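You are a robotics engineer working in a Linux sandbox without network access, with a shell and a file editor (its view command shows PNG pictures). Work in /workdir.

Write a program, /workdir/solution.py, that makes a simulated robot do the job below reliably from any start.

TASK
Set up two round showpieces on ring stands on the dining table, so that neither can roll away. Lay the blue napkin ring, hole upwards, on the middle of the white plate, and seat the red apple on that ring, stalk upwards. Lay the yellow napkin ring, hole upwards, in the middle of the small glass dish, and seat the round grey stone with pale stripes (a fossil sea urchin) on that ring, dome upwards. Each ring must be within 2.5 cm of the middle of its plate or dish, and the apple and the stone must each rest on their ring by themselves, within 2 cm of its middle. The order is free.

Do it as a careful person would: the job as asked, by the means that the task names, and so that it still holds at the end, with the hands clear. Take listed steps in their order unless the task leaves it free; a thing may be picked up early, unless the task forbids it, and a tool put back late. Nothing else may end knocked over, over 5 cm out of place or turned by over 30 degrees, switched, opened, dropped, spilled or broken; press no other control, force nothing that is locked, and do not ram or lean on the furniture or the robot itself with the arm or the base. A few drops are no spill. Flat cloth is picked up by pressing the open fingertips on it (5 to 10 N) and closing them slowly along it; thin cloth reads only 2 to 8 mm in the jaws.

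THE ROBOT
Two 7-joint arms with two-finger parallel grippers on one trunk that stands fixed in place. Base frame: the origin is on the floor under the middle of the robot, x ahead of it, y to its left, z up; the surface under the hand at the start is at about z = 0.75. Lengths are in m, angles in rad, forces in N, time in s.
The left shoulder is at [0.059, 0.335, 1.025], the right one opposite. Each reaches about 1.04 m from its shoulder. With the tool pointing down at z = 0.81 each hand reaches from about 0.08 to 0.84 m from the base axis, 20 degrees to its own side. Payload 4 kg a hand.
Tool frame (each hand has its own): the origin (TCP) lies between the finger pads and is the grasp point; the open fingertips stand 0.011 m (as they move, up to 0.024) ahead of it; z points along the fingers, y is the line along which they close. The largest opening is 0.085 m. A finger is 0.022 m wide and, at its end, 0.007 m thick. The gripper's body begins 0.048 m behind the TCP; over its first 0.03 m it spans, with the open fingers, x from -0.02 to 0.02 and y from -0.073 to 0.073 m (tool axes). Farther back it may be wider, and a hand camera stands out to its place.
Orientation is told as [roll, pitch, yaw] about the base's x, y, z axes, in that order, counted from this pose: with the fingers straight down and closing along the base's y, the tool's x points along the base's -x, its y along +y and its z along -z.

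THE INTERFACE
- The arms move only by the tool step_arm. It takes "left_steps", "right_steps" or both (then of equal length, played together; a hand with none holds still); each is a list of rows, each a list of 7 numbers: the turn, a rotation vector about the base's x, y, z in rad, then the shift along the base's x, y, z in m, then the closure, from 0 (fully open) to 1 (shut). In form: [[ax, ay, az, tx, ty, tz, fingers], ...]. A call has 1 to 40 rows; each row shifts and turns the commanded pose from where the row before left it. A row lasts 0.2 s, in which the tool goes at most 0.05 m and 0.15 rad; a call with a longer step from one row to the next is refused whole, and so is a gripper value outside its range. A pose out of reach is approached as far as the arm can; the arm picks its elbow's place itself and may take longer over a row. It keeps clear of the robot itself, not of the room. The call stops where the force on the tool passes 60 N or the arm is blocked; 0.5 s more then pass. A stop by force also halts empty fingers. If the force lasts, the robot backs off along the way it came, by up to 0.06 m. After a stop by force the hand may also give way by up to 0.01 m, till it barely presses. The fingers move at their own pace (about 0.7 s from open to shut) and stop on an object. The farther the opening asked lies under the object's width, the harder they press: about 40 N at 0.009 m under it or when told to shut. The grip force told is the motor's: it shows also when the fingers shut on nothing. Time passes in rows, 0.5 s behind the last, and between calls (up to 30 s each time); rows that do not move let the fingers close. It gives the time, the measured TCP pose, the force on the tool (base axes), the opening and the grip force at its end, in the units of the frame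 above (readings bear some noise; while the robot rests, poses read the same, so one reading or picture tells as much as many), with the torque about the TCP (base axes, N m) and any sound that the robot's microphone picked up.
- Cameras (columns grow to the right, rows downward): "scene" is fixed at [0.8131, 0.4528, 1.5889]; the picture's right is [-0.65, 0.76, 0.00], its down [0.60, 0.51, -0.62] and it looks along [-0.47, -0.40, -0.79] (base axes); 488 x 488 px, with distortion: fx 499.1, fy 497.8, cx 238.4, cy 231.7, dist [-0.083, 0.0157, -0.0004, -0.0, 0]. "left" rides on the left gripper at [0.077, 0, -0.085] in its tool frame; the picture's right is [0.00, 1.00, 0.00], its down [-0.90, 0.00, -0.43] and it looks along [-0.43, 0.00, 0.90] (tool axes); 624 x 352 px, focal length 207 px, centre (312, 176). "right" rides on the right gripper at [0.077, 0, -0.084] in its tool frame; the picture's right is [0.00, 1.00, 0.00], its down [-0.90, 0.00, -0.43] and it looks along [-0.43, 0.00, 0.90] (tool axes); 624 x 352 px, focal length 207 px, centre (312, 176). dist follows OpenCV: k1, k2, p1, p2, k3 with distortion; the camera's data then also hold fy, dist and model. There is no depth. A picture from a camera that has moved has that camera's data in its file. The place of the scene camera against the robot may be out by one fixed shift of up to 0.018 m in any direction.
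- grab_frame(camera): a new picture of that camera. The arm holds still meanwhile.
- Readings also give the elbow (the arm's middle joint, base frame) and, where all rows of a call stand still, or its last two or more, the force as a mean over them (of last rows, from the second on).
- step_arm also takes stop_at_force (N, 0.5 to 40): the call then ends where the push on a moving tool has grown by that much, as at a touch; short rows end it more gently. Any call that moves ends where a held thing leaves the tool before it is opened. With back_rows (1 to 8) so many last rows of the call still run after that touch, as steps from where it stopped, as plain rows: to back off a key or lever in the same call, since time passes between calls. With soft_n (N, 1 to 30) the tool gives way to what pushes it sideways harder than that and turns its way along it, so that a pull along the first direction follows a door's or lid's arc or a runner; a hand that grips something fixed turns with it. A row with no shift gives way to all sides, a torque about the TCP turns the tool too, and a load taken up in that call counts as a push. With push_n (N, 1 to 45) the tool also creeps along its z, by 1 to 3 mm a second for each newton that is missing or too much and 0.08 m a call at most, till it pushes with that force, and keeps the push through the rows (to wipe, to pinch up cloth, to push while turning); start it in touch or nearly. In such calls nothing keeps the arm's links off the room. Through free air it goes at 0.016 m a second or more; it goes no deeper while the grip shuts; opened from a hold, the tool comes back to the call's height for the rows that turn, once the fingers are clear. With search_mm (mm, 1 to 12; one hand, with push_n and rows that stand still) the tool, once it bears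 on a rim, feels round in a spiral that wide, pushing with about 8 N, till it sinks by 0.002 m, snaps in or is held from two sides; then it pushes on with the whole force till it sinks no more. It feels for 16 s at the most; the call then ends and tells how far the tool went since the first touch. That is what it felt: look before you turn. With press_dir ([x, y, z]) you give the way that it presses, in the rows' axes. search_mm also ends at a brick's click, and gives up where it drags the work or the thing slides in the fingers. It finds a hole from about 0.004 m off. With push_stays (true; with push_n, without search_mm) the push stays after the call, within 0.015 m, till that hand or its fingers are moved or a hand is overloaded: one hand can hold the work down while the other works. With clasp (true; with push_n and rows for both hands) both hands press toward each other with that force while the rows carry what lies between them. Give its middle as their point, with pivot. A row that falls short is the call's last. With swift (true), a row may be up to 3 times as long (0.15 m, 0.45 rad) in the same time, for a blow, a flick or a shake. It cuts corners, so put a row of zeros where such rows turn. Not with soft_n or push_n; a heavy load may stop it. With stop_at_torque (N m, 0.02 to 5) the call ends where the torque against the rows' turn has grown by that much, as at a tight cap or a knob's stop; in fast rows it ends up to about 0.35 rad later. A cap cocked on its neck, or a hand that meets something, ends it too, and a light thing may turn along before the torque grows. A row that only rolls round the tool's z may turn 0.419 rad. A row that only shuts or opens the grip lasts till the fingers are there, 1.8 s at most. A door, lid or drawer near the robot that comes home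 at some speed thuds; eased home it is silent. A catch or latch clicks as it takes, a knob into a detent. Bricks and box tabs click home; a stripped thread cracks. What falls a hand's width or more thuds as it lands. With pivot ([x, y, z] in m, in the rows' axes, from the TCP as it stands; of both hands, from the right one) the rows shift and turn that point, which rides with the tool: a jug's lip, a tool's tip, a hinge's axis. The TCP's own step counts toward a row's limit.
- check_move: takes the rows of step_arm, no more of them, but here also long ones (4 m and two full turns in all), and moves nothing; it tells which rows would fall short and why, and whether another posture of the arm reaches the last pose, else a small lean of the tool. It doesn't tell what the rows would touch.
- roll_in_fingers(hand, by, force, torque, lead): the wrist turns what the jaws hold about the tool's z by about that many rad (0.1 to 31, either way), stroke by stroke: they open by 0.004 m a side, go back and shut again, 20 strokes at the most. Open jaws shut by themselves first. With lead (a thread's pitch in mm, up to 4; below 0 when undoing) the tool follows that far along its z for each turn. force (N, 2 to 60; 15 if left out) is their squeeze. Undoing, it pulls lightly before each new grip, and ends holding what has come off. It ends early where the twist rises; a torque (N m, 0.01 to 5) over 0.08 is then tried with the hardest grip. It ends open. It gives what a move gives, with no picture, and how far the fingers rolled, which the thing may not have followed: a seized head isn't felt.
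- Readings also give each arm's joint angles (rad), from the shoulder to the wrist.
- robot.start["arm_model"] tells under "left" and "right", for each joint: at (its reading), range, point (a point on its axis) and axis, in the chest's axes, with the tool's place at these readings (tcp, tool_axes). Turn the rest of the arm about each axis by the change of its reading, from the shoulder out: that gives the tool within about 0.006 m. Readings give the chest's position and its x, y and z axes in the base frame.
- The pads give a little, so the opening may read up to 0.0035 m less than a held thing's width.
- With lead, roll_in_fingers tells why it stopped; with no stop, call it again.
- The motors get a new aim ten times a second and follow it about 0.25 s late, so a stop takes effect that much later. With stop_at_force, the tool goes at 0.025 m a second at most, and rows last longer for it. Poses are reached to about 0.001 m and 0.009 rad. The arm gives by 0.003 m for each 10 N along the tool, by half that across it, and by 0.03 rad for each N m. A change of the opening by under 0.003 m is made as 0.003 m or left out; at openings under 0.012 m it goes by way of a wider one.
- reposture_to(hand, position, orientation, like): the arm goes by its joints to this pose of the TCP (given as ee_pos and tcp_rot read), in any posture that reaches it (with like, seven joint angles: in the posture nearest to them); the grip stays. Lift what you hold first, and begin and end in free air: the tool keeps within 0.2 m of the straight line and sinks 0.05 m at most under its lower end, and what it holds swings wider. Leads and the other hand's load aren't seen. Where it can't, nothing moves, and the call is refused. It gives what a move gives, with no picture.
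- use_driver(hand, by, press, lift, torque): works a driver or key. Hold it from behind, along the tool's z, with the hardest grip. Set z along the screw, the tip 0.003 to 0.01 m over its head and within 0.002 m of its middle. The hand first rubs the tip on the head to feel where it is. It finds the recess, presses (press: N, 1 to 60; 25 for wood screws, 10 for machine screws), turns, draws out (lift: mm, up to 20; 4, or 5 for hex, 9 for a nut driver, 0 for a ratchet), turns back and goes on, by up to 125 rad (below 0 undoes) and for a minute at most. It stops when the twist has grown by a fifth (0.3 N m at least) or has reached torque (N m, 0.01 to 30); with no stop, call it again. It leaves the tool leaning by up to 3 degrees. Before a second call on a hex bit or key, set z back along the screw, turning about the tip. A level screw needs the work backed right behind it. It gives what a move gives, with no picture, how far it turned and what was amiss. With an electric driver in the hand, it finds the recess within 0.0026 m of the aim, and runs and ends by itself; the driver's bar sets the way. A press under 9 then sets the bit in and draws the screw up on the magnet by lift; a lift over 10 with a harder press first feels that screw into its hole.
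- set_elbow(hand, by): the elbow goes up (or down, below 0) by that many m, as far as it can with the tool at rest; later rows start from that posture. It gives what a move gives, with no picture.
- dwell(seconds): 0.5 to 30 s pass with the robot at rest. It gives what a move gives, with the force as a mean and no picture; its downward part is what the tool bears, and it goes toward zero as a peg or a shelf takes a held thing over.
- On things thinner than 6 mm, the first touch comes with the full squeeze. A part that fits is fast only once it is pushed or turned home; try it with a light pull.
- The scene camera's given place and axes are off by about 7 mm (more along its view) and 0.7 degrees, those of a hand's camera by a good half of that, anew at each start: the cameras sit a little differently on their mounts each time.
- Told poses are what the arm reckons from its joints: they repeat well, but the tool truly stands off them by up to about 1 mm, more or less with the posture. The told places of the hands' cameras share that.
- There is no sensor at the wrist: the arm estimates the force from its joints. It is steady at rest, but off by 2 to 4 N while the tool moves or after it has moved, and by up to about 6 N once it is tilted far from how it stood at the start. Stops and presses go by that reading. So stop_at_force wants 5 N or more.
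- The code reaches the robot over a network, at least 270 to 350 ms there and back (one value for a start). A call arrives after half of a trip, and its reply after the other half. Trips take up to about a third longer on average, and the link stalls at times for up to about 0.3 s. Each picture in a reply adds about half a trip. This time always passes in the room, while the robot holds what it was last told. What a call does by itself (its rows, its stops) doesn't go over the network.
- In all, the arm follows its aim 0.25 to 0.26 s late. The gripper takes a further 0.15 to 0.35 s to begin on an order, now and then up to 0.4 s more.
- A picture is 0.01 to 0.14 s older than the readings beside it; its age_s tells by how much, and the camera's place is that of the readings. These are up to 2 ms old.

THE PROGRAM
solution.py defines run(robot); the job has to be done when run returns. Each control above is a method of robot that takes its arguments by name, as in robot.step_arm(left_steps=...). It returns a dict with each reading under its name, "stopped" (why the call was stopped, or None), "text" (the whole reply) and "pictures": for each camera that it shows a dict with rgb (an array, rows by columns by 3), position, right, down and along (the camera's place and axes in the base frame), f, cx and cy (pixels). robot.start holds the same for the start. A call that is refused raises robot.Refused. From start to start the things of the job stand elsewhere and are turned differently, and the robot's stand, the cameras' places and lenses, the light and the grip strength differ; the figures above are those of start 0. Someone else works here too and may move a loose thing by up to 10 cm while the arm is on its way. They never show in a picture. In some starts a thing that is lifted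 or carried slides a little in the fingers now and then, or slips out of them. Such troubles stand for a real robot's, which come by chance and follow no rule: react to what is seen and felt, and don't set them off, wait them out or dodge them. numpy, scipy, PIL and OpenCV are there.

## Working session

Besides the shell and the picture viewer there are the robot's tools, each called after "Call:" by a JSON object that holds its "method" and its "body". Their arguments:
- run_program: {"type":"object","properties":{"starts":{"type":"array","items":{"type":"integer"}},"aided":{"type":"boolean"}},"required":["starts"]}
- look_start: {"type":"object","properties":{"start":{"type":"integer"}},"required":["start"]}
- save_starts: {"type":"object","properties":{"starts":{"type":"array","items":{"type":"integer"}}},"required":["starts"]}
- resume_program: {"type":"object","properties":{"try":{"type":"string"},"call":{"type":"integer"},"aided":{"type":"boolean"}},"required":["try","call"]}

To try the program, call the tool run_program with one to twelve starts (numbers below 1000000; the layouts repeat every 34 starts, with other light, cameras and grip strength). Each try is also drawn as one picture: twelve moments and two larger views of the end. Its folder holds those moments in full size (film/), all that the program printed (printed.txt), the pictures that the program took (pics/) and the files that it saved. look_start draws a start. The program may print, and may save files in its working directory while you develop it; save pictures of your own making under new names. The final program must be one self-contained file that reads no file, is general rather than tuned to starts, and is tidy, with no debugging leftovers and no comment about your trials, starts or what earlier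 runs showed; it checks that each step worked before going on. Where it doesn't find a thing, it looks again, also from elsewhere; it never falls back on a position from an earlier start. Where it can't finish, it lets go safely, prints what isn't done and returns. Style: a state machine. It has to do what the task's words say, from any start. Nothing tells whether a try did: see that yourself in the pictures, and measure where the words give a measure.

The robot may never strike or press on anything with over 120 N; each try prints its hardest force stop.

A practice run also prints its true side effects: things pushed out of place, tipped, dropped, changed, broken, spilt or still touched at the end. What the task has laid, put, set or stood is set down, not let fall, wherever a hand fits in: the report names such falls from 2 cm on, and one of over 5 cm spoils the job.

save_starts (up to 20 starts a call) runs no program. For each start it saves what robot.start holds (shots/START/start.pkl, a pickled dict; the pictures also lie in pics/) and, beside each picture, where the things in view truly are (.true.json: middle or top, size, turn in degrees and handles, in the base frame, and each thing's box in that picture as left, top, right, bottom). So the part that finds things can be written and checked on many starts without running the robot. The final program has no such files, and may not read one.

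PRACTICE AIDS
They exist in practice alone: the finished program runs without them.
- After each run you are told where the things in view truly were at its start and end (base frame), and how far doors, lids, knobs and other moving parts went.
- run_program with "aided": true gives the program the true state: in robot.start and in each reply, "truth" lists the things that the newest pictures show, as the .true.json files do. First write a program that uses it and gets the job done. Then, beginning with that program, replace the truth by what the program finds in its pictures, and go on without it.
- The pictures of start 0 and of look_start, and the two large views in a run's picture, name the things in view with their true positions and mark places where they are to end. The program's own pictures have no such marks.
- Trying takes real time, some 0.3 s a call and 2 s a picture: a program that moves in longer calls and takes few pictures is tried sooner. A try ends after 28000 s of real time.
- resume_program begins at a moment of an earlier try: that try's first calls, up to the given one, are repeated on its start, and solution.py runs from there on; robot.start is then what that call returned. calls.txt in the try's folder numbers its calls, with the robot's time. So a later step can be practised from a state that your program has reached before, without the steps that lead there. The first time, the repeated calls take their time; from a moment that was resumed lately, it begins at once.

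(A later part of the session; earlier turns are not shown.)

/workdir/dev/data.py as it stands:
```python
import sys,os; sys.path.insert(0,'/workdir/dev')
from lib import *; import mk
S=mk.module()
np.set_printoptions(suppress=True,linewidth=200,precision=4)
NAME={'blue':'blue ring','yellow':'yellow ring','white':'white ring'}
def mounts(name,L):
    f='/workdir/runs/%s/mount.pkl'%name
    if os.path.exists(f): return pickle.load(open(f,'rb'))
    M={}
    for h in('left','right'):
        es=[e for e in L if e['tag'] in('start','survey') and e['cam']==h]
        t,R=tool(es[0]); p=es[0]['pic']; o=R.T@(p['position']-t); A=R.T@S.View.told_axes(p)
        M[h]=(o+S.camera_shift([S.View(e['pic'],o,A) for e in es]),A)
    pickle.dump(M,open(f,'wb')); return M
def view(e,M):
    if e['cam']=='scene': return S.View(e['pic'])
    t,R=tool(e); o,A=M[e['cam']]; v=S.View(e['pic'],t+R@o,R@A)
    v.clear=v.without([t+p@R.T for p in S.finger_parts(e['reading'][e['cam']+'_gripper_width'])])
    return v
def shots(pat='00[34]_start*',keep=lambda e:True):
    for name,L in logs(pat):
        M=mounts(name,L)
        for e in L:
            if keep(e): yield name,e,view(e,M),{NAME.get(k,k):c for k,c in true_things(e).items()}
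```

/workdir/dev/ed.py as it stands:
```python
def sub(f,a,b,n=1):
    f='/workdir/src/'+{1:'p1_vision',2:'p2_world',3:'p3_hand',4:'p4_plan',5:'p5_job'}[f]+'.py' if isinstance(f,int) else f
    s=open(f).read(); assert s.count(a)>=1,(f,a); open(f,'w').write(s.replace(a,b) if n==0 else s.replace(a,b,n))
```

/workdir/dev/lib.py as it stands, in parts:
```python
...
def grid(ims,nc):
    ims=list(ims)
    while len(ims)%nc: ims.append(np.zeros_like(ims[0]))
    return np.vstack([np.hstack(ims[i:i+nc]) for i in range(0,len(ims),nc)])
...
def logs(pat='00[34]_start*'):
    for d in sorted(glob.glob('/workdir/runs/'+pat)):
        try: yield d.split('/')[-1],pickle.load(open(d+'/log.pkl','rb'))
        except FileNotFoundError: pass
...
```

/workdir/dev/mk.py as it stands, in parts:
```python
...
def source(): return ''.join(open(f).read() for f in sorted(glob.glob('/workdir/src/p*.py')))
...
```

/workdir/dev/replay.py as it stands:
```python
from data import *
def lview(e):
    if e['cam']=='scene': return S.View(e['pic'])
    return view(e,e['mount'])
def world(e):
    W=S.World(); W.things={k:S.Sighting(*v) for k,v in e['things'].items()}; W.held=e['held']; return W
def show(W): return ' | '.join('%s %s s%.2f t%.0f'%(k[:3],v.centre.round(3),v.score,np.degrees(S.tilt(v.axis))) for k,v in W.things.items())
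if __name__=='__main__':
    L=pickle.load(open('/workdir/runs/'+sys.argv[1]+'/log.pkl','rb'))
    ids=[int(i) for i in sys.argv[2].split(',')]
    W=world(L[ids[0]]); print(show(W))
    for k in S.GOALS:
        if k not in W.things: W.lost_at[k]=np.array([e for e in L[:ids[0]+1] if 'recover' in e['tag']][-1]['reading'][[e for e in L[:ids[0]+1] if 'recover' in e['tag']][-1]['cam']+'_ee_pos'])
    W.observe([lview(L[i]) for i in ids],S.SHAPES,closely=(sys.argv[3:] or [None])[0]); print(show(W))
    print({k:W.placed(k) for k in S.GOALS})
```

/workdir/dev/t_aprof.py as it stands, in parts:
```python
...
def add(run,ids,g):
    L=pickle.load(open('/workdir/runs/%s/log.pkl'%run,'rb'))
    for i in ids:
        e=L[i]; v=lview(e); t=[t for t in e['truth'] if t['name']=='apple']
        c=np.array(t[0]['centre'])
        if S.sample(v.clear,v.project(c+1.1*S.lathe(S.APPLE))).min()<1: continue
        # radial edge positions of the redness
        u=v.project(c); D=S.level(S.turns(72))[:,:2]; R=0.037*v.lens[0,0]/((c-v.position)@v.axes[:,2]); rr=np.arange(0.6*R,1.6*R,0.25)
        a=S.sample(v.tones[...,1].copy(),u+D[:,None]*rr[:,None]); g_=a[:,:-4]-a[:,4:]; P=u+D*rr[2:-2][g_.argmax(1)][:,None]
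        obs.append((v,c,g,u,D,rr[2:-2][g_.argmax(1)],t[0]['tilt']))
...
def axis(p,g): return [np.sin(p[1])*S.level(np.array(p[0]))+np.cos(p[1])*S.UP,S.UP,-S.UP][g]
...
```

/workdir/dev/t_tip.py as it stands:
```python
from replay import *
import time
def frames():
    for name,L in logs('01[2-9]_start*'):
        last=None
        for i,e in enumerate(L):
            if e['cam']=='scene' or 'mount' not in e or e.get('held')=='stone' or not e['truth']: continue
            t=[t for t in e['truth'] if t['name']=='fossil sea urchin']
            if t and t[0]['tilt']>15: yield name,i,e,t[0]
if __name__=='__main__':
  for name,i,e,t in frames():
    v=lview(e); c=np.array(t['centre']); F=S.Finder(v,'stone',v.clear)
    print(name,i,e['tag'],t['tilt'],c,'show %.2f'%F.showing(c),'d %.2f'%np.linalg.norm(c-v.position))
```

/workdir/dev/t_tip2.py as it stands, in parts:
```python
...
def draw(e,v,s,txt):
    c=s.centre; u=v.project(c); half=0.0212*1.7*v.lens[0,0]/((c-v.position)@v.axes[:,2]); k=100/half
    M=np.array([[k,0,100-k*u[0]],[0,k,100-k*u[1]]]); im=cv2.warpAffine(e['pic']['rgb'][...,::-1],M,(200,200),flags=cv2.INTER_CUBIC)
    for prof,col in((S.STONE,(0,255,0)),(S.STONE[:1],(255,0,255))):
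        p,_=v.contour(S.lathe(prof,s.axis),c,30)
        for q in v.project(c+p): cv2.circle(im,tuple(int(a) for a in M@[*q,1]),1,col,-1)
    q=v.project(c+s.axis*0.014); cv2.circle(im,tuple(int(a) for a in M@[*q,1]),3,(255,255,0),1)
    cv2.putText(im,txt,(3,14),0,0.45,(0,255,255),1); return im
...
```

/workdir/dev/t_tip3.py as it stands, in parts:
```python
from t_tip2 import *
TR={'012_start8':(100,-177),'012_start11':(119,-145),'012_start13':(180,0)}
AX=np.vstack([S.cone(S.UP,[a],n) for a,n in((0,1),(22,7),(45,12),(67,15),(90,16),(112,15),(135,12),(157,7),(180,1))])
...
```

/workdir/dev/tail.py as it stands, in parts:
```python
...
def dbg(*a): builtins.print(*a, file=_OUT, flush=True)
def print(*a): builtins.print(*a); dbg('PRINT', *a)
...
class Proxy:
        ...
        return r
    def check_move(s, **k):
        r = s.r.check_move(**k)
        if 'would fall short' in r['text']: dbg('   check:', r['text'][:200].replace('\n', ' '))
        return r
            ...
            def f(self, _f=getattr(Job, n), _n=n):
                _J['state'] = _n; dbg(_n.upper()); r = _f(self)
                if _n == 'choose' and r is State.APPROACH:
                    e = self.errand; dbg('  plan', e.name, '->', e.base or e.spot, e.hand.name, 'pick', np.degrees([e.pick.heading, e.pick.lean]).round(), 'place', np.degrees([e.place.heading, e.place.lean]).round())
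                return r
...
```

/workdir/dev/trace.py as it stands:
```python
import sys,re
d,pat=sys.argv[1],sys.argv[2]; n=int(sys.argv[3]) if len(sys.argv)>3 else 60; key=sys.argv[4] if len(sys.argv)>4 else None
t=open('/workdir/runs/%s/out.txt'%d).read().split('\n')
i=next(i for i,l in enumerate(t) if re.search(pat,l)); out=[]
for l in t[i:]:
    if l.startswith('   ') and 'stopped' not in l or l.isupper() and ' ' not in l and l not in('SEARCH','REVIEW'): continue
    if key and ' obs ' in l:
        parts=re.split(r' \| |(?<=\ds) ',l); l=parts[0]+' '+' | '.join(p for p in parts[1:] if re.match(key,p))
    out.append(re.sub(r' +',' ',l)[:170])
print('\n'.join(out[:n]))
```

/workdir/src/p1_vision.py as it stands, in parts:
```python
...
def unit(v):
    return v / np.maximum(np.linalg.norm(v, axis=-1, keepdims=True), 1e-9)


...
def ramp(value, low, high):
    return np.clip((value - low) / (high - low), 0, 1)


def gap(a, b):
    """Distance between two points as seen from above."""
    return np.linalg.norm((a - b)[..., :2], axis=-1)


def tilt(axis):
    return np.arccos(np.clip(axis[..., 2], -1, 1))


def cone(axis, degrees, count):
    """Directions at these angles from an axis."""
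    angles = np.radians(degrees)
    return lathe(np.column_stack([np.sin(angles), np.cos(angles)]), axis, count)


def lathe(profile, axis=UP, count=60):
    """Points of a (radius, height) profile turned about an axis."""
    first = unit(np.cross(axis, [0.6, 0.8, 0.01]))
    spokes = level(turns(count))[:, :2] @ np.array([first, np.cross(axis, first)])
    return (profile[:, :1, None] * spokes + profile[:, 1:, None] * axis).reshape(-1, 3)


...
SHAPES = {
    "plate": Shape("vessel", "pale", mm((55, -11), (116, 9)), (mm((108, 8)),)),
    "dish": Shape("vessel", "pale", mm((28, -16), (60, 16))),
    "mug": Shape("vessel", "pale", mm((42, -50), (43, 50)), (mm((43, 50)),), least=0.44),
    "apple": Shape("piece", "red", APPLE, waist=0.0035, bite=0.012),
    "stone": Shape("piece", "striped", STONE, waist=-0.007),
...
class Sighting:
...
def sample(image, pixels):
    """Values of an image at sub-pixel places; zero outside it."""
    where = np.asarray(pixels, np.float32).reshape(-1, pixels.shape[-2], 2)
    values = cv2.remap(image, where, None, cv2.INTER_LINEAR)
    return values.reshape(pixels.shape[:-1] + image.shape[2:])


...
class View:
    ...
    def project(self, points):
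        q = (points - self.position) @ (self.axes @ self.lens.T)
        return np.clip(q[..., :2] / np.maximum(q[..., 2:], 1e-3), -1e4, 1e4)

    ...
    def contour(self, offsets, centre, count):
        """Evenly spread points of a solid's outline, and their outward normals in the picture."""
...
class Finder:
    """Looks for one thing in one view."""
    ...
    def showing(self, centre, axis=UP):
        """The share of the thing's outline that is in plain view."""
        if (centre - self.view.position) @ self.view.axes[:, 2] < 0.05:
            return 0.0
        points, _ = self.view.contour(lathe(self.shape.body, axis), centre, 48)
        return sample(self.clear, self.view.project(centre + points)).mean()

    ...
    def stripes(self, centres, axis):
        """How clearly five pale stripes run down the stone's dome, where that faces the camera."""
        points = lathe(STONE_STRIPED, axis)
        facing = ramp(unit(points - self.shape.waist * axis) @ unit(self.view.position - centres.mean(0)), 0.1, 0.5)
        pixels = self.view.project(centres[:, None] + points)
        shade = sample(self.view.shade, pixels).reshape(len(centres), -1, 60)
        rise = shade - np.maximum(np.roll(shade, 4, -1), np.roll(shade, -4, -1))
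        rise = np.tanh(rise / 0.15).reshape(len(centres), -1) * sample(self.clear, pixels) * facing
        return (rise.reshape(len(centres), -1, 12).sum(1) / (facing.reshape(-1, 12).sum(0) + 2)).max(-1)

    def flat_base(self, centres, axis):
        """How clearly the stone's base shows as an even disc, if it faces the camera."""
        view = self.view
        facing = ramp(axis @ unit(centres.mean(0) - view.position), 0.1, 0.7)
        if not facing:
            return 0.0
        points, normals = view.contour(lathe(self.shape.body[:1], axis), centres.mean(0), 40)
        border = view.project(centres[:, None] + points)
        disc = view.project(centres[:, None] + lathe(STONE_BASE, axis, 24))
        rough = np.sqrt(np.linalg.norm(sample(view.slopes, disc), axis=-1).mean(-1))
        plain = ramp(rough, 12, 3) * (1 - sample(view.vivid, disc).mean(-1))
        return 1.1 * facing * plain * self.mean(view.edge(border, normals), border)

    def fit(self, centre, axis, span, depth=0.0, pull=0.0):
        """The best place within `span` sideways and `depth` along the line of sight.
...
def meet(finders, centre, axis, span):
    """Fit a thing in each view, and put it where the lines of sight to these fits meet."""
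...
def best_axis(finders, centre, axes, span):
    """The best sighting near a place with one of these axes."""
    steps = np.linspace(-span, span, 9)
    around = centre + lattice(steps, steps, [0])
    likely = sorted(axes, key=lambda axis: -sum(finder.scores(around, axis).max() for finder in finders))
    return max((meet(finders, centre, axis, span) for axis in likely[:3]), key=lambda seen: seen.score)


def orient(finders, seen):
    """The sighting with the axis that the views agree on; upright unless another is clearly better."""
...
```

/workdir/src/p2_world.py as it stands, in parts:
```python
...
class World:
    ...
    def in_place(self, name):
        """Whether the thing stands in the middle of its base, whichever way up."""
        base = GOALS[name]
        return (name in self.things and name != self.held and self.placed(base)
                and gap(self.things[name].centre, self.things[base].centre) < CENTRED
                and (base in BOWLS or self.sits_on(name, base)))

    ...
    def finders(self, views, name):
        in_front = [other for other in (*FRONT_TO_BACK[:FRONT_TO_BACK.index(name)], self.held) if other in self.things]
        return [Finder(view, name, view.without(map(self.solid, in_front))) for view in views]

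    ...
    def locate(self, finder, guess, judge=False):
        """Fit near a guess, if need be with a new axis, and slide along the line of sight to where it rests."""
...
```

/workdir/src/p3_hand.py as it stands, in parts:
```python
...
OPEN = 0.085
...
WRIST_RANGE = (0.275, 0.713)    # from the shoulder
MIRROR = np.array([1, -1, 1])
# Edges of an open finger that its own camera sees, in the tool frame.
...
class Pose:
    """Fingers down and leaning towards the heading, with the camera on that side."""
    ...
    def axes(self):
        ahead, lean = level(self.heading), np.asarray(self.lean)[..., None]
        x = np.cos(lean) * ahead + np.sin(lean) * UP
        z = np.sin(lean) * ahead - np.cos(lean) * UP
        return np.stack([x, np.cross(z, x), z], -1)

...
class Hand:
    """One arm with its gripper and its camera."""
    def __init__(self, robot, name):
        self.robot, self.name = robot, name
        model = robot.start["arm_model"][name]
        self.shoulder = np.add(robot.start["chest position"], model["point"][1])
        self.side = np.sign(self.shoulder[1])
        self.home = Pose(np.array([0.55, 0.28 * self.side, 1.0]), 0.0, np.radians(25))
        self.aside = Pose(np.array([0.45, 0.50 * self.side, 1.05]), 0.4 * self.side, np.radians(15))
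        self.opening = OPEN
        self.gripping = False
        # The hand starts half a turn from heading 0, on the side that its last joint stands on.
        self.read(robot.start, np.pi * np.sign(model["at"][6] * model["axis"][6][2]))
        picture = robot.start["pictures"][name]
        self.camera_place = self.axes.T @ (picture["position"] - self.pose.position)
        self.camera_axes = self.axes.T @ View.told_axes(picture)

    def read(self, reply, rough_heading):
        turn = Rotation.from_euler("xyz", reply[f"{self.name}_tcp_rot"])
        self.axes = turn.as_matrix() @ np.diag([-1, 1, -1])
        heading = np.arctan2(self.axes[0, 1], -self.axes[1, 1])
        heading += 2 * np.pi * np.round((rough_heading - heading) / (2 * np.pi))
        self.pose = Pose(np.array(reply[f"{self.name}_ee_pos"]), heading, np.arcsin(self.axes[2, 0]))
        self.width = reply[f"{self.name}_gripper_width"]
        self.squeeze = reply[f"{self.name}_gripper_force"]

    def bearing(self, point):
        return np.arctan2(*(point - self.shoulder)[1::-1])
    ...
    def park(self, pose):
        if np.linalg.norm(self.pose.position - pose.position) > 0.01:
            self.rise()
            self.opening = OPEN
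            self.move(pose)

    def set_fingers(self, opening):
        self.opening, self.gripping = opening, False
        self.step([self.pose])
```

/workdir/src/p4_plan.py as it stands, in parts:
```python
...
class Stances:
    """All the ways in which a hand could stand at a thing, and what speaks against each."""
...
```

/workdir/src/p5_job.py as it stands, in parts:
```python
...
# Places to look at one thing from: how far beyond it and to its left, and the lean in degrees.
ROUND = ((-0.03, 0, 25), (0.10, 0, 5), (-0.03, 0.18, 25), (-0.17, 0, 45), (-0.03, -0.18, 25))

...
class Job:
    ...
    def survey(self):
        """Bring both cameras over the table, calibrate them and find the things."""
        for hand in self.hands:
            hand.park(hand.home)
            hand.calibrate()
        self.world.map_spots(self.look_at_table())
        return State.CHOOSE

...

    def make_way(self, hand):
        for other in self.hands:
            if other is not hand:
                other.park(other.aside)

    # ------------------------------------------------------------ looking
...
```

View /workdir/dev/m1.png

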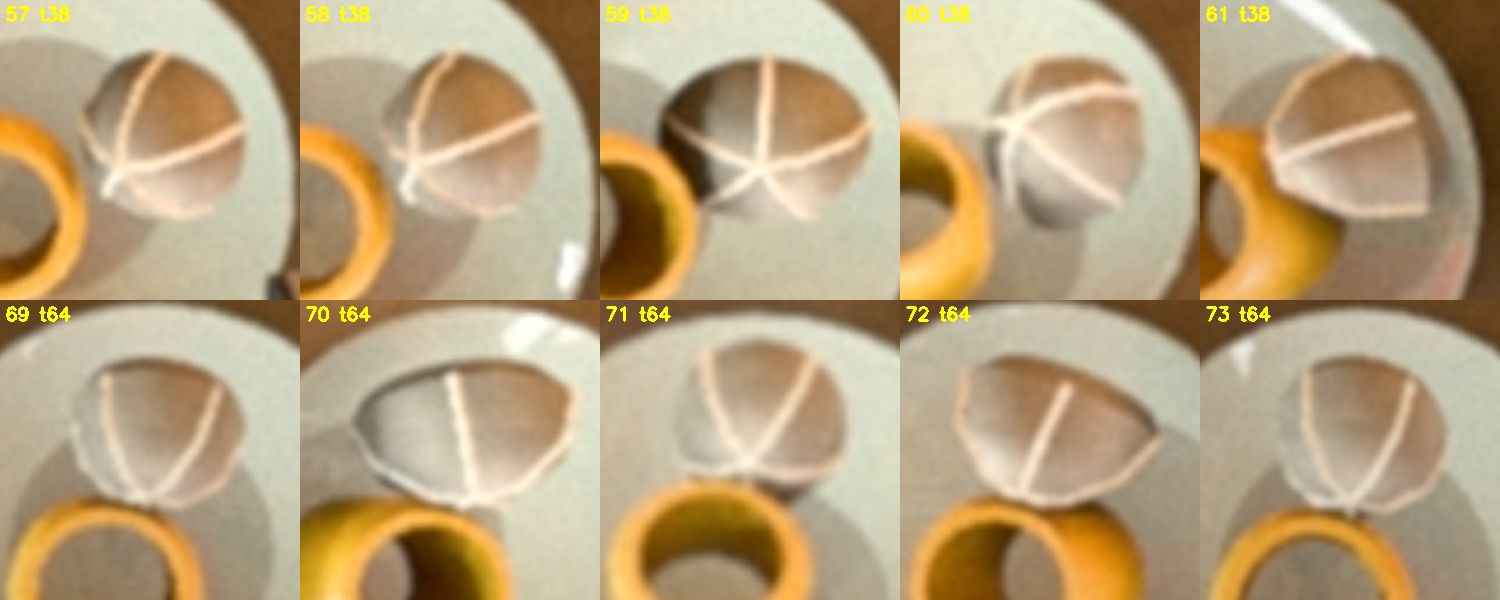

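```bash
cd /workdir && cat > dev/t_insp.py <<'EOF'
from t_tip2 import *
def sets(pat='01[3-9]_start*',thing='stone'):
    TN={'apple':'apple','stone':'fossil sea urchin'}[thing]
    for name,L in logs(pat):
        i=0
        while i<len(L):
            if 'inspect' not in L[i]['tag']: i+=1; continue
            j=i
            while j<len(L) and 'inspect' in L[j]['tag']: j+=1
            e=L[i]; W=world(e)
            cand=[k for k in S.GOALS if k in W.things and not W.things[k].checked and (W.things[k].tipped or W.in_place(k))]
            t=[t for t in e['truth'] if t['name']==TN]
            if thing in cand and t: yield name,i,W,L[i:j],t[0]
            i=j
if __name__=='__main__':
  AX=np.vstack([S.cone(S.UP,[a],int(1+32*np.sin(np.radians(a)))) for a in np.arange(0,181,11.25)])
  for name,i,W,es,t in sets():
    F=W.finders([lview(e) for e in es],'stone'); c=np.array(t['centre'])
    rs=sorted((S.meet(F,c,a,0.005) for a in AX if abs(np.degrees(S.tilt(a))-t['tilt'])<12),key=lambda s:-s.score)
    b=rs[0]; print(name,i,t['tilt'],b.axis,'%.2f'%b.score,[round(float(f.fit(b.centre,b.axis,0.004,0.008).score),2) for f in F],[round(float(f.stripes(f.fit(b.centre,b.axis,0.004,0.008).centre[None],b.axis)[0]),2) for f in F])
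EOF
python3 dev/t_insp.py; python3 - <<'EOF'
import sys; sys.path.insert(0,'/workdir/dev')
from lib import *
np.set_printoptions(suppress=True,precision=2,linewidth=200)
for pat in('011_*','01[23]_*'):
  for h in('left','right'):
    J=np.array([e['reading'][h+'_joint angles'] for n,L in logs(pat) for e in L[3:]]); print(pat,h,J.min(0),J.max(0))
EOF
```

```text
013_start13 58 38 [-0.076   0.703   0.7071] 0.51 [0.51, 0.52, 0.5, 0.49] [0.55, 0.5, 0.61, 0.47]
013_start13 69 64 [-0.8382  0.3885  0.3827] 0.44 [0.52, 0.36, 0.46, 0.43] [0.53, 0.24, 0.51, 0.37]
013_start13 74 64 [-0.8382  0.3885  0.3827] 0.39 [0.47, 0.29, 0.47, 0.34] [0.45, 0.15, 0.51, 0.22]
013_start8 88 47 [-0.076   0.703   0.7071] 0.63 [0.65, 0.61, 0.66, 0.59, 0.66] [0.79, 0.61, 0.71, 0.61, 0.73]
013_start8 105 108 [-0.0534 -0.9793 -0.1951] 0.75 [0.77, 0.71, 0.79, 0.73] [0.8, 0.74, 0.4, 0.75]
013_start8 116 0 [0. 0. 1.] 0.78 [0.82, 0.74, 0.8, 0.75] [0.91, 0.77, 0.88, 0.78]
011_* left [-0.5   0.1  -0.43  0.54 -0.27  0.02 -1.5 ] [0.75 1.21 0.52 2.3  0.44 1.43 1.05]
011_* right [-0.66  0.1  -1.35  0.56 -0.05  0.01 -0.4 ] [0.65 1.11 0.27 2.44 0.6  1.56 2.56]
01[23]_* left [-1.13 -1.42 -1.78  0.37 -2.97 -2.05 -2.8 ] [3.06 1.44 2.23 2.5  1.56 2.04 3.06]
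01[23]_* right [-1.13  0.1  -1.31  1.07 -0.65 -0.15 -2.54] [1.29 1.11 1.02 2.37 1.11 1.52 2.56]
```

```bash
cd /workdir && cat > dev/t_stripe.py <<'EOF'
from t_insp import *
TR={('013_start13',58):[-0.076,0.703,0.7071],('013_start13',69):[-0.8382,0.3885,0.3827],('013_start8',88):[-0.076,0.703,0.7071],('013_start8',105):[-0.0534,-0.9793,-0.1951],('013_start8',116):[0,0,1.]}
acc=0; wsum=0; ims=[]
R,Z=np.meshgrid(np.arange(0,24,0.5),np.arange(17,-14,-0.5))
for name,i,W,es,t in sets():
    if (name,i) not in TR: continue
    F=W.finders([lview(e) for e in es],'stone'); b=S.meet(F,np.array(t['centre']),S.unit(np.array(TR[name,i])),0.005)
    for sp in(8,4,2): b=max((S.meet(F,b.centre,a,0.003) for a in [b.axis,*S.cone(b.axis,[sp],8)]),key=lambda s:s.score)
    print(name,i,t['tilt'],np.degrees(S.tilt(b.axis)).round(),b.axis,b.score,(b.centre-t['centre'])*1000)
    for f,e in zip(F,es):
        s=f.fit(b.centre,b.axis,0.003); v=f.view
        pts=S.lathe(S.STONE_STRIPED,b.axis); fac=S.ramp(S.unit(pts+0.007*b.axis)@S.unit(v.position-s.centre),.1,.5)
        sh=S.sample(v.shade,v.project(s.centre+pts)[None]).reshape(-1,60); rise=sh-np.maximum(np.roll(sh,4,-1),np.roll(sh,-4,-1))
        ph=np.argmax((np.tanh(rise/.15).ravel()*fac).reshape(-1,12).sum(0))
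        im=cv2.resize(draw(e,v,s,'%.2f'%s.score),None,fx=1.5,fy=1.5)
        c=s.centre; u=v.project(c); half=0.0212*1.7*v.lens[0,0]/((c-v.position)@v.axes[:,2]); k=150/half
        for q,w in zip(v.project(c+pts[ph::12]),fac[ph::12]):
            if w>0: cv2.circle(im,tuple(int(a) for a in (q-u)*k+150),2,(0,0,255),-1)
        ims.append(im)
cv2.imwrite('/workdir/dev/m1.png',cv2.resize(grid(ims[:20],5),None,fx=.9,fy=.9))
EOF
python3 dev/t_stripe.py
```

```text
013_start13 58 38 38.0 [-0.0599  0.6178  0.7841] 0.5251082600967559 [ 0.602  -1.0662  1.3284]
013_start13 69 64 64.0 [-0.7988  0.4195  0.4313] 0.4465307629380821 [ 1.1386 -1.6473  1.4343]
013_start8 88 47 46.0 [-0.1255  0.712   0.6908] 0.6413715238998592 [-0.1855 -1.1744  1.6504]
013_start8 105 108 107.0 [-0.1097 -0.9507 -0.2902] 0.7785993876219754 [ 0.2741 -0.599   0.6463]
013_start8 116 0 0.0 [0. 0. 1.] 0.7800918616589253 [ 1.0051 -0.2706  1.4391]
```

View /workdir/dev/m1.png

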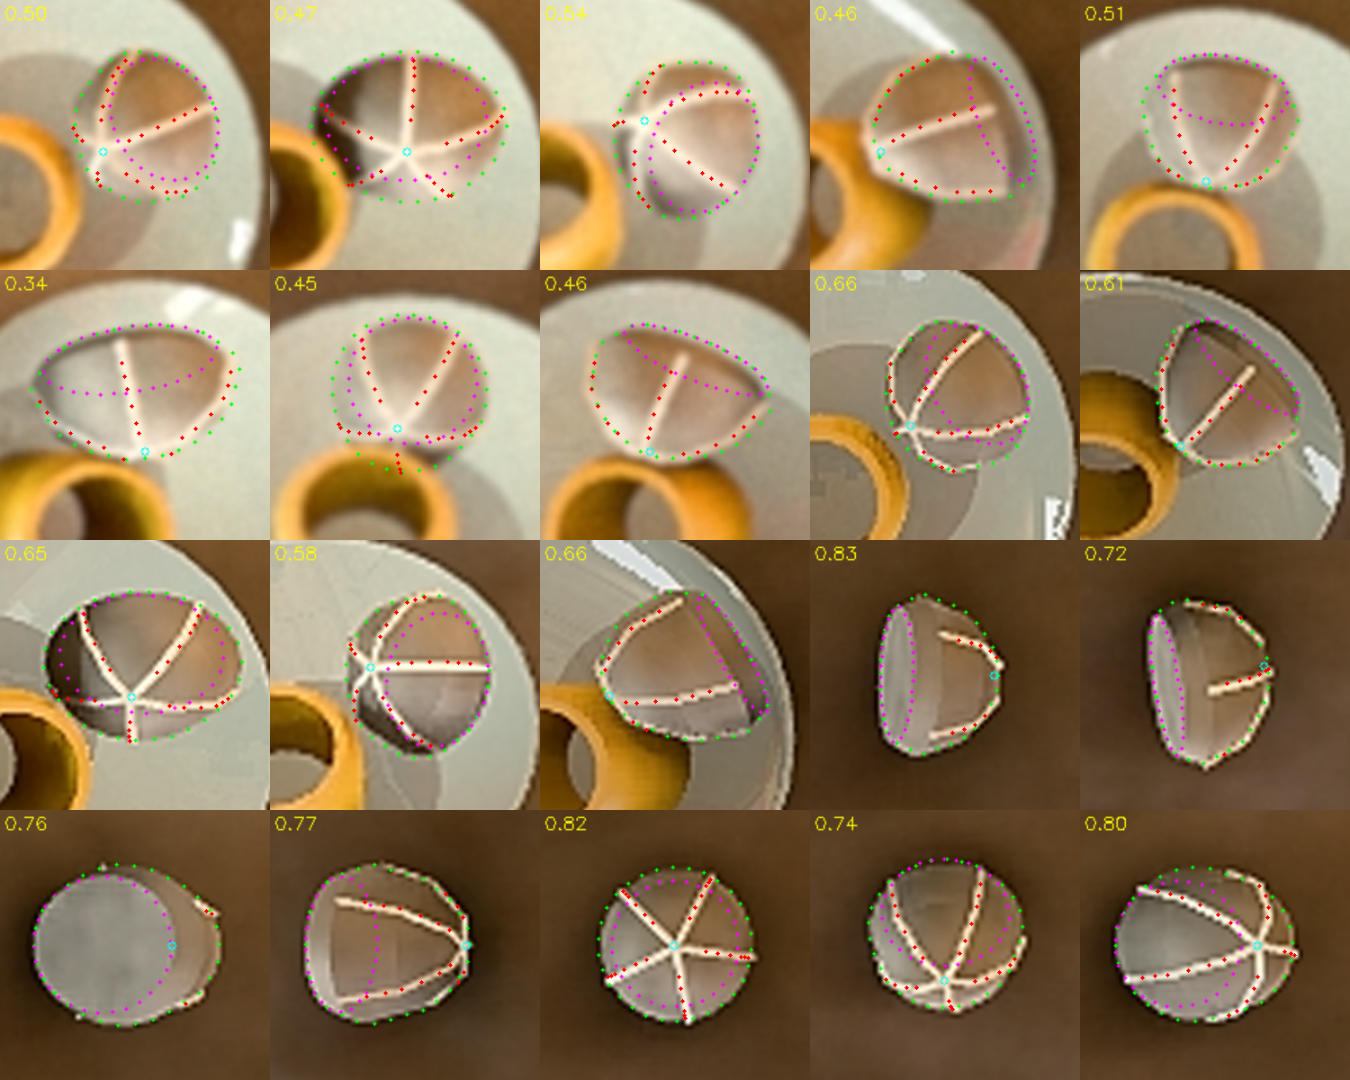

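```bash
cd /workdir && cat > dev/t_bal.py <<'EOF'
from t_insp import *
import re
def ax(t,a): t,a=np.radians([t,a]); return np.array([np.sin(t)*np.cos(a),np.sin(t)*np.sin(a),np.cos(t)])
SETS=[('013_start13',(58,59,60,61),[-0.0599,0.6178,0.7841]),('013_start13',(69,70,71,72),[-0.7988,0.4195,0.4313]),('013_start13',(74,75,76,77),[-0.7988,0.4195,0.4313]),
 ('013_start8',(88,89,90,91,92),[-0.1255,0.712,0.6908]),('013_start8',(105,106,107,108),[-0.1097,-0.9507,-0.2902]),
 ('012_start8',(82,83,86,90),ax(100,-177)),('012_start11',(76,77,80),ax(119,-145)),('012_start13',(96,97,98),ax(180,0))]
D=[]
for name,ids,a in SETS:
    L=pickle.load(open('/workdir/runs/%s/log.pkl'%name,'rb')); t=[t for t in L[ids[0]]['truth'] if 'fossil' in t['name']][0]
    D.append(([lview(L[i]) for i in ids],np.array(t['centre']),S.unit(np.array(a))))
src=mk.source()
def variant(*subs):
    s=src
    for a,b in subs: assert a in s,a; s=s.replace(a,b)
    import types; m=types.ModuleType('v'); sys.modules['v']=m; exec(compile(s,'v','exec'),m.__dict__); return m
AX=np.vstack([S.cone(S.UP,[a],int(1+16*np.sin(np.radians(a)))) for a in np.arange(0,181,22.5)])
def margins(M):
    out=[]
    for views,c,a in D:
        F=[M.Finder(v,'stone',v.clear) for v in views]
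        true=M.meet(F,c,a,0.005).score
        wrong=M.best_axis(F,c,[x for x in AX if x@a<0.7],0.012)
        wrong=M.best_axis(F,wrong.centre,[wrong.axis,*M.cone(wrong.axis,[10],8)],0.004)
        out.append('%.2f/%.2f'%(true,wrong.score))
    return ' '.join(out)
if __name__=='__main__':
  for subs in ([],[('rise / 0.15','rise / 0.08')],[('rise / 0.15','rise / 0.08'),('1.1 * facing','0.8 * facing')],[('rise / 0.15','rise / 0.08'),('1.1 * facing','0.9 * facing'),('0.1, 0.7)\n        if not facing','0.2, 0.9)\n        if not facing'),('rough, 12, 3','rough, 9, 2')],
             [('rise / 0.15','rise / 0.05'),('1.1 * facing','0.9 * facing'),('rough, 12, 3','rough, 9, 2')]):
    print(margins(variant(*subs)),[b for a,b in subs],flush=True)
EOF
python3 dev/t_bal.py
```

```text
0.52/0.48 0.44/0.43 0.40/0.42 0.64/0.48 0.78/0.54 0.60/0.39 0.56/0.37 0.70/0.48 []
0.58/0.52 0.51/0.45 0.45/0.45 0.68/0.51 0.79/0.55 0.63/0.41 0.59/0.44 0.71/0.49 ['rise / 0.08']
0.58/0.52 0.51/0.43 0.45/0.42 0.68/0.50 0.76/0.52 0.62/0.40 0.59/0.37 0.64/0.47 ['rise / 0.08', '0.8 * facing']
0.58/0.50 0.51/0.41 0.45/0.38 0.68/0.49 0.75/0.49 0.60/0.39 0.58/0.40 0.64/0.45 ['rise / 0.08', '0.9 * facing', '0.2, 0.9)\n        if not facing', 'rough, 9, 2']
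0.61/0.52 0.54/0.43 0.48/0.42 0.69/0.51 0.77/0.52 0.61/0.34 0.59/0.39 0.67/0.49 ['rise / 0.05', '0.9 * facing', 'rough, 9, 2']
```

```bash
cd /workdir && python3 - <<'EOF'
import sys; sys.path.insert(0,'/workdir/dev')
from ed import sub
sub(1,'rise / 0.15','rise / 0.08'); sub(1,'1.1 * facing','0.9 * facing'); sub(1,'0.1, 0.7)\n        if not facing','0.2, 0.9)\n        if not facing'); sub(1,'rough, 12, 3','rough, 9, 2')
EOF
cat > dev/t_bal2.py <<'EOF'
from t_bal import *
rng=np.random.default_rng(0)
def trial(M):
    out=[]; t0=time.time(); single=[]
    for views,c,a in D:
        F=[M.Finder(v,'stone',v.clear) for v in views]
        g=M.Sighting(c+np.random.default_rng(len(out)).normal(0,0.007,3),S.UP)
        s=M.orient(F,M.orient(F,g)); out.append('%3.0f/%.2f/%2.0f'%(np.degrees(np.arccos(np.clip(s.axis@a,-1,1))),s.score,1000*np.linalg.norm(s.centre-c)))
        s=M.orient(F[:1],M.Sighting(c+[0.004,-0.004,0],S.UP)); single.append('%3.0f/%.2f   '%(np.degrees(np.arccos(np.clip(s.axis@a,-1,1))),s.score))
    return ' '.join(out)+' %.0fs\n'%(time.time()-t0)+' '.join(single)
for subs in ([],[('likely[:3]','likely[:8]')]):
    print(trial(variant(*subs)),[b for a,b in subs],flush=True)
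EOF
python3 dev/t_bal2.py
```

```text
  1/0.58/ 2   4/0.51/ 3  50/0.42/17   2/0.67/ 3   3/0.75/ 1   3/0.61/ 1   7/0.59/ 2   5/0.64/ 5 29s
144/0.54     78/0.52     16/0.52    131/0.59      1/0.79      5/0.59     12/0.57     66/0.64    []
  1/0.58/ 2   4/0.51/ 3   2/0.45/ 3   2/0.67/ 2   3/0.75/ 1   3/0.61/ 1   7/0.59/ 2   5/0.64/ 5 48s
144/0.54    142/0.55     97/0.51    131/0.59      1/0.79      5/0.59     12/0.57     32/0.71    ['likely[:8]']
```

```bash
cd /workdir && python3 - <<'EOF'
import sys; sys.path.insert(0,'/workdir/dev')
from ed import sub
sub(1,'likely[:3]','likely[:8]')
sub(5,'(-0.17, 0, 45)','(-0.15, 0, 30)')
sub(3,'''        self.squeeze = reply[f"{self.name}_gripper_force"]
''','''        self.squeeze = reply[f"{self.name}_gripper_force"]
        self.joints = np.array(reply[f"{self.name}_joint angles"])
''')
sub(3,'''        self.opening = OPEN
        self.gripping = False
''','''        self.home_joints = None
        self.opening = OPEN
        self.gripping = False
''')
sub(3,'''    def set_fingers(''','''    def go_home(self):
        """Park over the table, in the posture that the arm first had there."""
        self.park(self.home)
        if self.home_joints is None:
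            self.home_joints = self.joints
        elif self.twist() > 0.8:
            turn = Rotation.from_matrix(self.home.axes @ LEVEL_TOOL).as_euler("xyz")
            self.read(self.robot.reposture_to(hand=self.name, position=self.home.position.tolist(),
                                              orientation=turn.tolist(), like=self.home_joints.tolist()), 0.0)

    def twist(self):
        """How far the upper arm, the forearm and the wrist are wound from their home posture."""
        return np.linalg.norm((self.joints - self.home_joints)[[2, 4, 5]])

    def set_fingers(''')
sub(3,'turn.as_matrix() @ np.diag([-1, 1, -1])','turn.as_matrix() @ LEVEL_TOOL')
sub(3,'''MIRROR = ''','''LEVEL_TOOL = np.diag([-1, 1, -1])   # the tool's axes at roll, pitch and yaw zero
MIRROR = ''')
sub(5,'hand.park(hand.home)','hand.go_home()',0)
sub(5,'''    def make_way(self, hand):
''','''    def make_way(self, hand):
        """Unwind this arm if it needs it, and take the other one aside."""
        if hand.twist() > 1.6:
            hand.go_home()
''')
sub('/workdir/dev/tail.py',"    def check_move(s, **k):","""    def reposture_to(s, **k):
        j0 = s.reading[k['hand'] + '_joint angles']; r = s.reading = s.r.reposture_to(**k); dbg('PRINT reposture', k['hand'], j0, r[k['hand'] + '_joint angles'], r['stopped']); return r
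    def check_move(s, **k):""")
sub('/workdir/dev/trace.py',"if l.startswith('   ') and 'stopped' not in l or","if l.startswith('   ') and ('stopped' not in l or 'check' in l) or")
EOF
python3 dev/trace.py 013_start8 'inspected n4 0.1' 32 'plate|blue|apple'; echo; awk '/#92 insp/{p=1} p' runs/013_start8/out.txt | cut -c1-170 | grep -v check: | head -42
```

```text
PRINT #43 inspected n4 0.1s apple:[0.473 0.035 0.795] s0.79 t61 e[-1 1 1]/59 [ 0.36 -0.8 0.49]
 plan apple -> [ 0.42 -0.26 0.75] right pick [114. 40.] place [-12. -20.]
 #44 obs 0.0s apple:[0.473 0.035 0.795] s0.81 t61 e[-1 1 1]/59 | blue:[ 0.456 -0.022 0.768] s0.79 t0 e[-1 1 0]/0
 #45 obs 0.0s apple:[0.473 0.034 0.795] s0.78 t61 e[-1 0 1]/59
 #46 obs 0.0s apple:[0.474 0.035 0.795] s0.70 t61 e[0 1 1]/59
 #47 in hand [ 2.5 -0.5 6.7] apple:[0.472 0.035 0.797] s0.63 t61 e[-1 1 3]/59
 #48 in hand [ 3.7 -0.7 12.3] apple:[ 0.42 -0.26 0.827] s0.74 t1 e[ 2 0 -5]/6
 #48 obs 0.0s 
 200.4 r n20 [ 0.4204 -0.2606 0.8025] err [-0.2 0.3 16.8] F [-1.4, 2.0, -3.4] w 0.0708 37.5 stopped in row 5 (right hand): the force on the tool changed by as much as was
 203.5 r n17 [ 0.4207 -0.2609 0.7931] err [ 0.1 -0. 7.4] F [-1.3, -0.5, -1.3] w 0.0708 37.8 stopped in row 11 (right hand): the force on the tool changed by as much as wa
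 #49 in hand [ 3.7 -0.7 12.3] apple:[ 0.42 -0.26 0.78] s0.79 t1 e[ 1 0 -5]/5
 #49 obs 0.0s 
 #50 obs 0.1s apple:[ 0.423 -0.26 0.782] s0.82 t0 e[ 2 1 -1]/0
 plan blue ring -> plate right pick [74. -5.] place [39. -5.]
 #51 obs 0.2s blue:[ 0.456 -0.023 0.768] s0.84 t0 e[-1 0 0]/0
 #52 obs 0.0s blue:[ 0.457 -0.023 0.768] s0.81 t0 e[0 0 0]/0
 #53 obs 0.0s blue:[ 0.457 -0.023 0.768] s0.82 t0 e[0 0 0]/0
 #54 in hand [-3.7 -0.3 15.4] blue:[ 0.456 -0.027 0.768] s0.74 t0 e[1 0 0]/0
 #55 in hand [-4. -0.6 15.4] blue:[ 0.455 -0.008 0.783] s0.73 t0 e[0 0 0]/0
 #55 obs 0.1s plate:GONE
PRINT CARRY: the plate is not ready for the blue ring
 #56 in hand [-4. -0.6 15.4] blue:[ 0.7 -0.139 0.786] s0.82 t15 e[ 0 0 -1]/12
 #56 obs 0.4s 
 234.6 r n21 [ 0.7008 -0.1404 0.7827] err [-0.6 -0.2 8.9] F [1.7, -2.1, 0.8] w 0.0428 33.2 stopped in row 16 (right hand): the force on the tool changed by as much as was
 #57 in hand [-4. -0.6 15.4] blue:[ 0.699 -0.14 0.767] s0.84 t15 e[-1 0 0]/13
 #57 obs 0.4s 
 #58 obs 0.2s blue:[ 0.7 -0.139 0.763] s0.90 t0 e[0 1 0]/0
SEARCH
 #61 obs 0.7s plate:[ 0.456 -0.01 0.761] s0.81 t0 e[0 0 0]/0
 plan blue ring -> plate right pick [17. 10.] place [39. 10.]
 #62 obs 0.0s blue:[ 0.701 -0.14 0.763] s0.90 t0 e[1 0 0]/0
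 #63 obs 0.0s blue:[ 0.7 -0.14 0.763] s0.88 t0 e[0 0 0]/0

PRINT  #92 inspected n5 4.0s stone:[0.646 0.098 0.777] s0.60 t54 e[ 0 -2  1]/47 [-0.16  0.79  0.59]
CHOOSE
  plan stone -> [0.54 0.22 0.75] left pick [-34.  15.] place [-14. -25.]
APPROACH
   382.8 l n7 [0.644  0.095  0.8948] err [-0.1 -0.2 -0.2] F [0.5, 0.2, -0.6] w 0.058 0.0 
  #93 obs 0.0s stone:[0.647 0.098 0.777] s0.63 t54 e[ 1 -2  1]/47 | yellow:[0.635 0.14  0.767] s0.86 t0 e[ 0 -1  0]/0
   385.0 l n4 [0.6445 0.0952 0.8296] err [-0.1  0.3 -0.3] F [-1.3, 1.6, -0.4] w 0.058 0.0 
  #94 obs 0.0s stone:[0.647 0.099 0.777] s0.62 t54 e[ 1 -1  1]/47
   388.2 l n9 [0.6442 0.097  0.7887] err [-0.5  1.1  0.2] F [-1.6, 0.7, 0.3] w 0.0584 0.2 
  #95 obs 0.0s stone:[0.647 0.103 0.777] s0.54 t54 e[0 0 1]/47
GRASP
   390.2 l n1 [0.6448 0.0959 0.7903] err [ 0.6 -1.1  1.6] F [-0.4, 0.1, 1.8] w 0.0357 23.9 
  #96 in hand [-1.1 -7.4 13.4] stone:[0.651 0.101 0.777] s0.33 t54 e[14 -4 -7]/52
CARRY
   392.1 l n3 [0.6443 0.0966 0.8273] err [-0.5  0.7 -1.9] F [-2.6, 2.3, -1.3] w 0.0357 23.1 
   395.4 l n8 [0.5456 0.2109 0.8293] err [ 0.8 -0.3  0.1] F [1.3, 0.7, -0.5] w 0.0357 23.1 
  #97 in hand [-1.1 -7.4 13.4] stone:[0.541 0.22  0.818] s0.28 t35 e[  7   3 -13]/54
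  #97 obs 0.0s 
SET_DOWN
   397.4 l n4 [0.5453 0.2116 0.7914] err [ 0.5  0.4 -1.3] F [-1.0, 1.8, 0.6] w 0.0357 22.9 
   402.0 l n19 [0.545  0.2114 0.7757] err [0.2 0.2 3. ] F [-1.3, 1.4, 5.2] w 0.0357 23.5 
PRINT SET_DOWN: nothing bears the stone
RECOVER
   403.5 l n6 [0.545  0.2114 0.7758] err [ 0.   0.  10.8] F [-0.4, 0.9, 1.3] w 0.0357 23.2 stopped in row 3 (left hand): the force on the tool changed by as much as was a
RELEASE
   405.1 l n1 [0.545  0.2114 0.7758] err [0. 0. 0.] F [-0.5, 0.9, 0.8] w 0.0584 0.0 
   406.3 l n2 [0.5447 0.2118 0.7958] err [-0.3  0.4 -0. ] F [0.8, -0.8, -1.3] w 0.0584 0.1 
   408.1 l n5 [0.5441 0.2113 0.8947] err [-0.6 -0.5 -0.3] F [-0.1, 0.1, 0.0] w 0.0584 0.1 
  #98 obs 0.9s stone:[0.519 0.205 0.764] s0.76 t0 e[ 1 -2  0]/0
CHOOSE
  plan stone -> yellow ring left pick [-16.  15.] place [-55.  15.]
APPROACH
   411.9 l n6 [0.5168 0.2059 0.8946] err [ 0.8  0.1 -0.4] F [-0.6, 1.9, -1.0] w 0.0584 0.2 
  #99 obs 0.6s dish:[0.649 0.14  0.766] s0.80 t0 e[-1  0  0]/0 | stone:[0.519 0.206 0.764] s0.82 t0 e[ 1 -1  0]/0 | yellow:[0.647 0.15  0.767] s0.87 t0 e[ 1 -2  0]/0
   415.0 l n5 [0.5162 0.2069 0.8136] err [-0.1  0.1 -0.5] F [-0.8, 0.8, 2.1] w 0.0584 0.1 
  #100 obs 0.0s stone:[0.519 0.206 0.764] s0.80 t0 e[ 1 -1  0]/0
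   417.9 l n8 [0.5149 0.208  0.7762] err [-0.9  0.7 -0.1] F [-0.8, 0.6, 0.1] w 0.0584 0.2 
  #101 obs 0.0s stone:[0.519 0.206 0.764] s0.71 t0 e[ 1 -1  0]/0
GRASP
   419.8 l n1 [0.5149 0.208  0.7767] err [0.  0.  0.5] F [-0.8, 0.5, 0.2] w 0.0416 39.0 
  #102 in hand [ 1.1 -0.  12.5] stone:[0.519 0.207 0.765] s0.65 t0 e[0 0 1]/0
CARRY
```

```bash
cd /workdir && cat > dev/t_cost.py <<'EOF'
from replay import *
import types
class H:
    def __init__(s,side): s.side=side; s.shoulder=np.array([0.059,0.335*side,1.025]); s.pose=S.Pose(np.array([.55,.28*side,1]),0,0); s.name='lr'[side<0]
    bearing=S.Hand.bearing
def ax(t,a): t,a=np.radians([t,a]); return np.array([np.sin(t)*np.cos(a),np.sin(t)*np.sin(a),np.cos(t)])
for name,i,a in [('013_start13',58,[-0.0599,0.6178,0.7841]),('013_start13',69,[-0.7988,0.4195,0.4313]),('013_start8',88,[-0.1255,0.712,0.6908]),('013_start8',105,[-0.1097,-0.9507,-0.2902]),('012_start8',86,ax(100,-177)),('012_start11',80,ax(119,-145)),('012_start13',100,ax(180,0))]:
    L=pickle.load(open('/workdir/runs/%s/log.pkl'%name,'rb')); e=L[i]; W=world(e); t=[t for t in e['truth'] if 'fossil' in t['name']][0]
    W.things['stone']=seen=S.Sighting(np.array(t['centre']),S.unit(np.array(a)))
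    out=[]
    for n in('stone','yellow ring'):
      seen=W.things[n]
      for h in(H(1),):
        p=S.Stances(W,h,n,seen); ay=(seen.axis@p.all.axes)[...,1]; c=p.cost+30*ay**2; k=np.unravel_index(np.argmin(c),c.shape)
        out.append('%s %s cost %.1f y%.2f h%.0f l%.0f'%(n[:3],h.name,c[k],ay[k],np.degrees(p.all.heading[k]),np.degrees(p.all.lean[k])))
    print(name,i,t['tilt'],'r %.0f'%(1000*S.gap(W.things['stone'].centre,W.things['dish'].centre)),out)
L=pickle.load(open('/workdir/runs/013_start8/log.pkl','rb')); e=L[55]; v=lview(e); W=world(e); F=W.finders([v],'plate')[0]; s=W.locate(F,W.things['plate']); print(s,F.showing(s.centre))
im=e['pic']['rgb'][...,::-1].copy(); im[F.clear<.5]//=2
for prof in(S.SHAPES['plate'].body,*S.SHAPES['plate'].circles):
    p,_=v.contour(S.lathe(prof),W.things['plate'].centre,80)
    for q in v.project(W.things['plate'].centre+p): cv2.circle(im,tuple(int(a) for a in q),1,(0,255,0),-1)
cv2.imwrite('/workdir/dev/m1.png',cv2.resize(im,None,fx=2,fy=2))
EOF
python3 dev/t_cost.py; cat runs/01[123]_*/out.txt | grep -o 'plate:\[[^]]*\] s0.[0-9]*' | grep -o 's0.[0-9]' | sort | uniq -c;  cat runs/01[123]_*/out.txt | grep -o '[a-z ]*:GONE' | sort | uniq -c
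```

```text
013_start13 58 38 r 29 ['sto l cost 67.6 y-0.40 h-44 l20', 'yel l cost 32.8 y0.00 h-77 l-10']
013_start13 69 64 r 27 ['sto l cost 66.2 y0.39 h-53 l0', 'yel l cost 53.0 y-0.00 h-64 l-5']
013_start8 88 47 r 30 ['sto l cost 57.5 y-0.44 h62 l40', 'yel l cost 27.9 y0.00 h-67 l-15']
013_start8 105 108 r 168 ['sto l cost 1.5 y0.08 h78 l10', 'yel l cost 35.8 y0.00 h-65 l-15']
012_start8 86 100 r 32 ['sto l cost 28.5 y-0.02 h4 l-15', 'yel l cost 25.4 y0.00 h-6 l20']
012_start11 80 119 r 31 ['sto l cost 24.9 y0.24 h19 l-20', 'yel l cost 33.9 y-0.00 h46 l20']
012_start13 100 180 r 103 ['sto l cost 0.9 y0.00 h45 l10', 'yel l cost 20.1 y0.00 h-6 l0']
Sighting(centre=array([ 0.4557, -0.0099,  0.761 ]), axis=array([0., 0., 1.]), score=np.float64(0.3776222454038768), distance=np.float64(0.14176688698515422), checked=False) 0.625
     14 s0.4
     16 s0.5
     36 s0.6
     25 s0.7
     16 s0.8
      1  mug:GONE
      1  stone:GONE
      1  white ring:GONE
      2 s blue ring:GONE
     25 s dish:GONE
      6 s mug:GONE
      1 s plate:GONE
```

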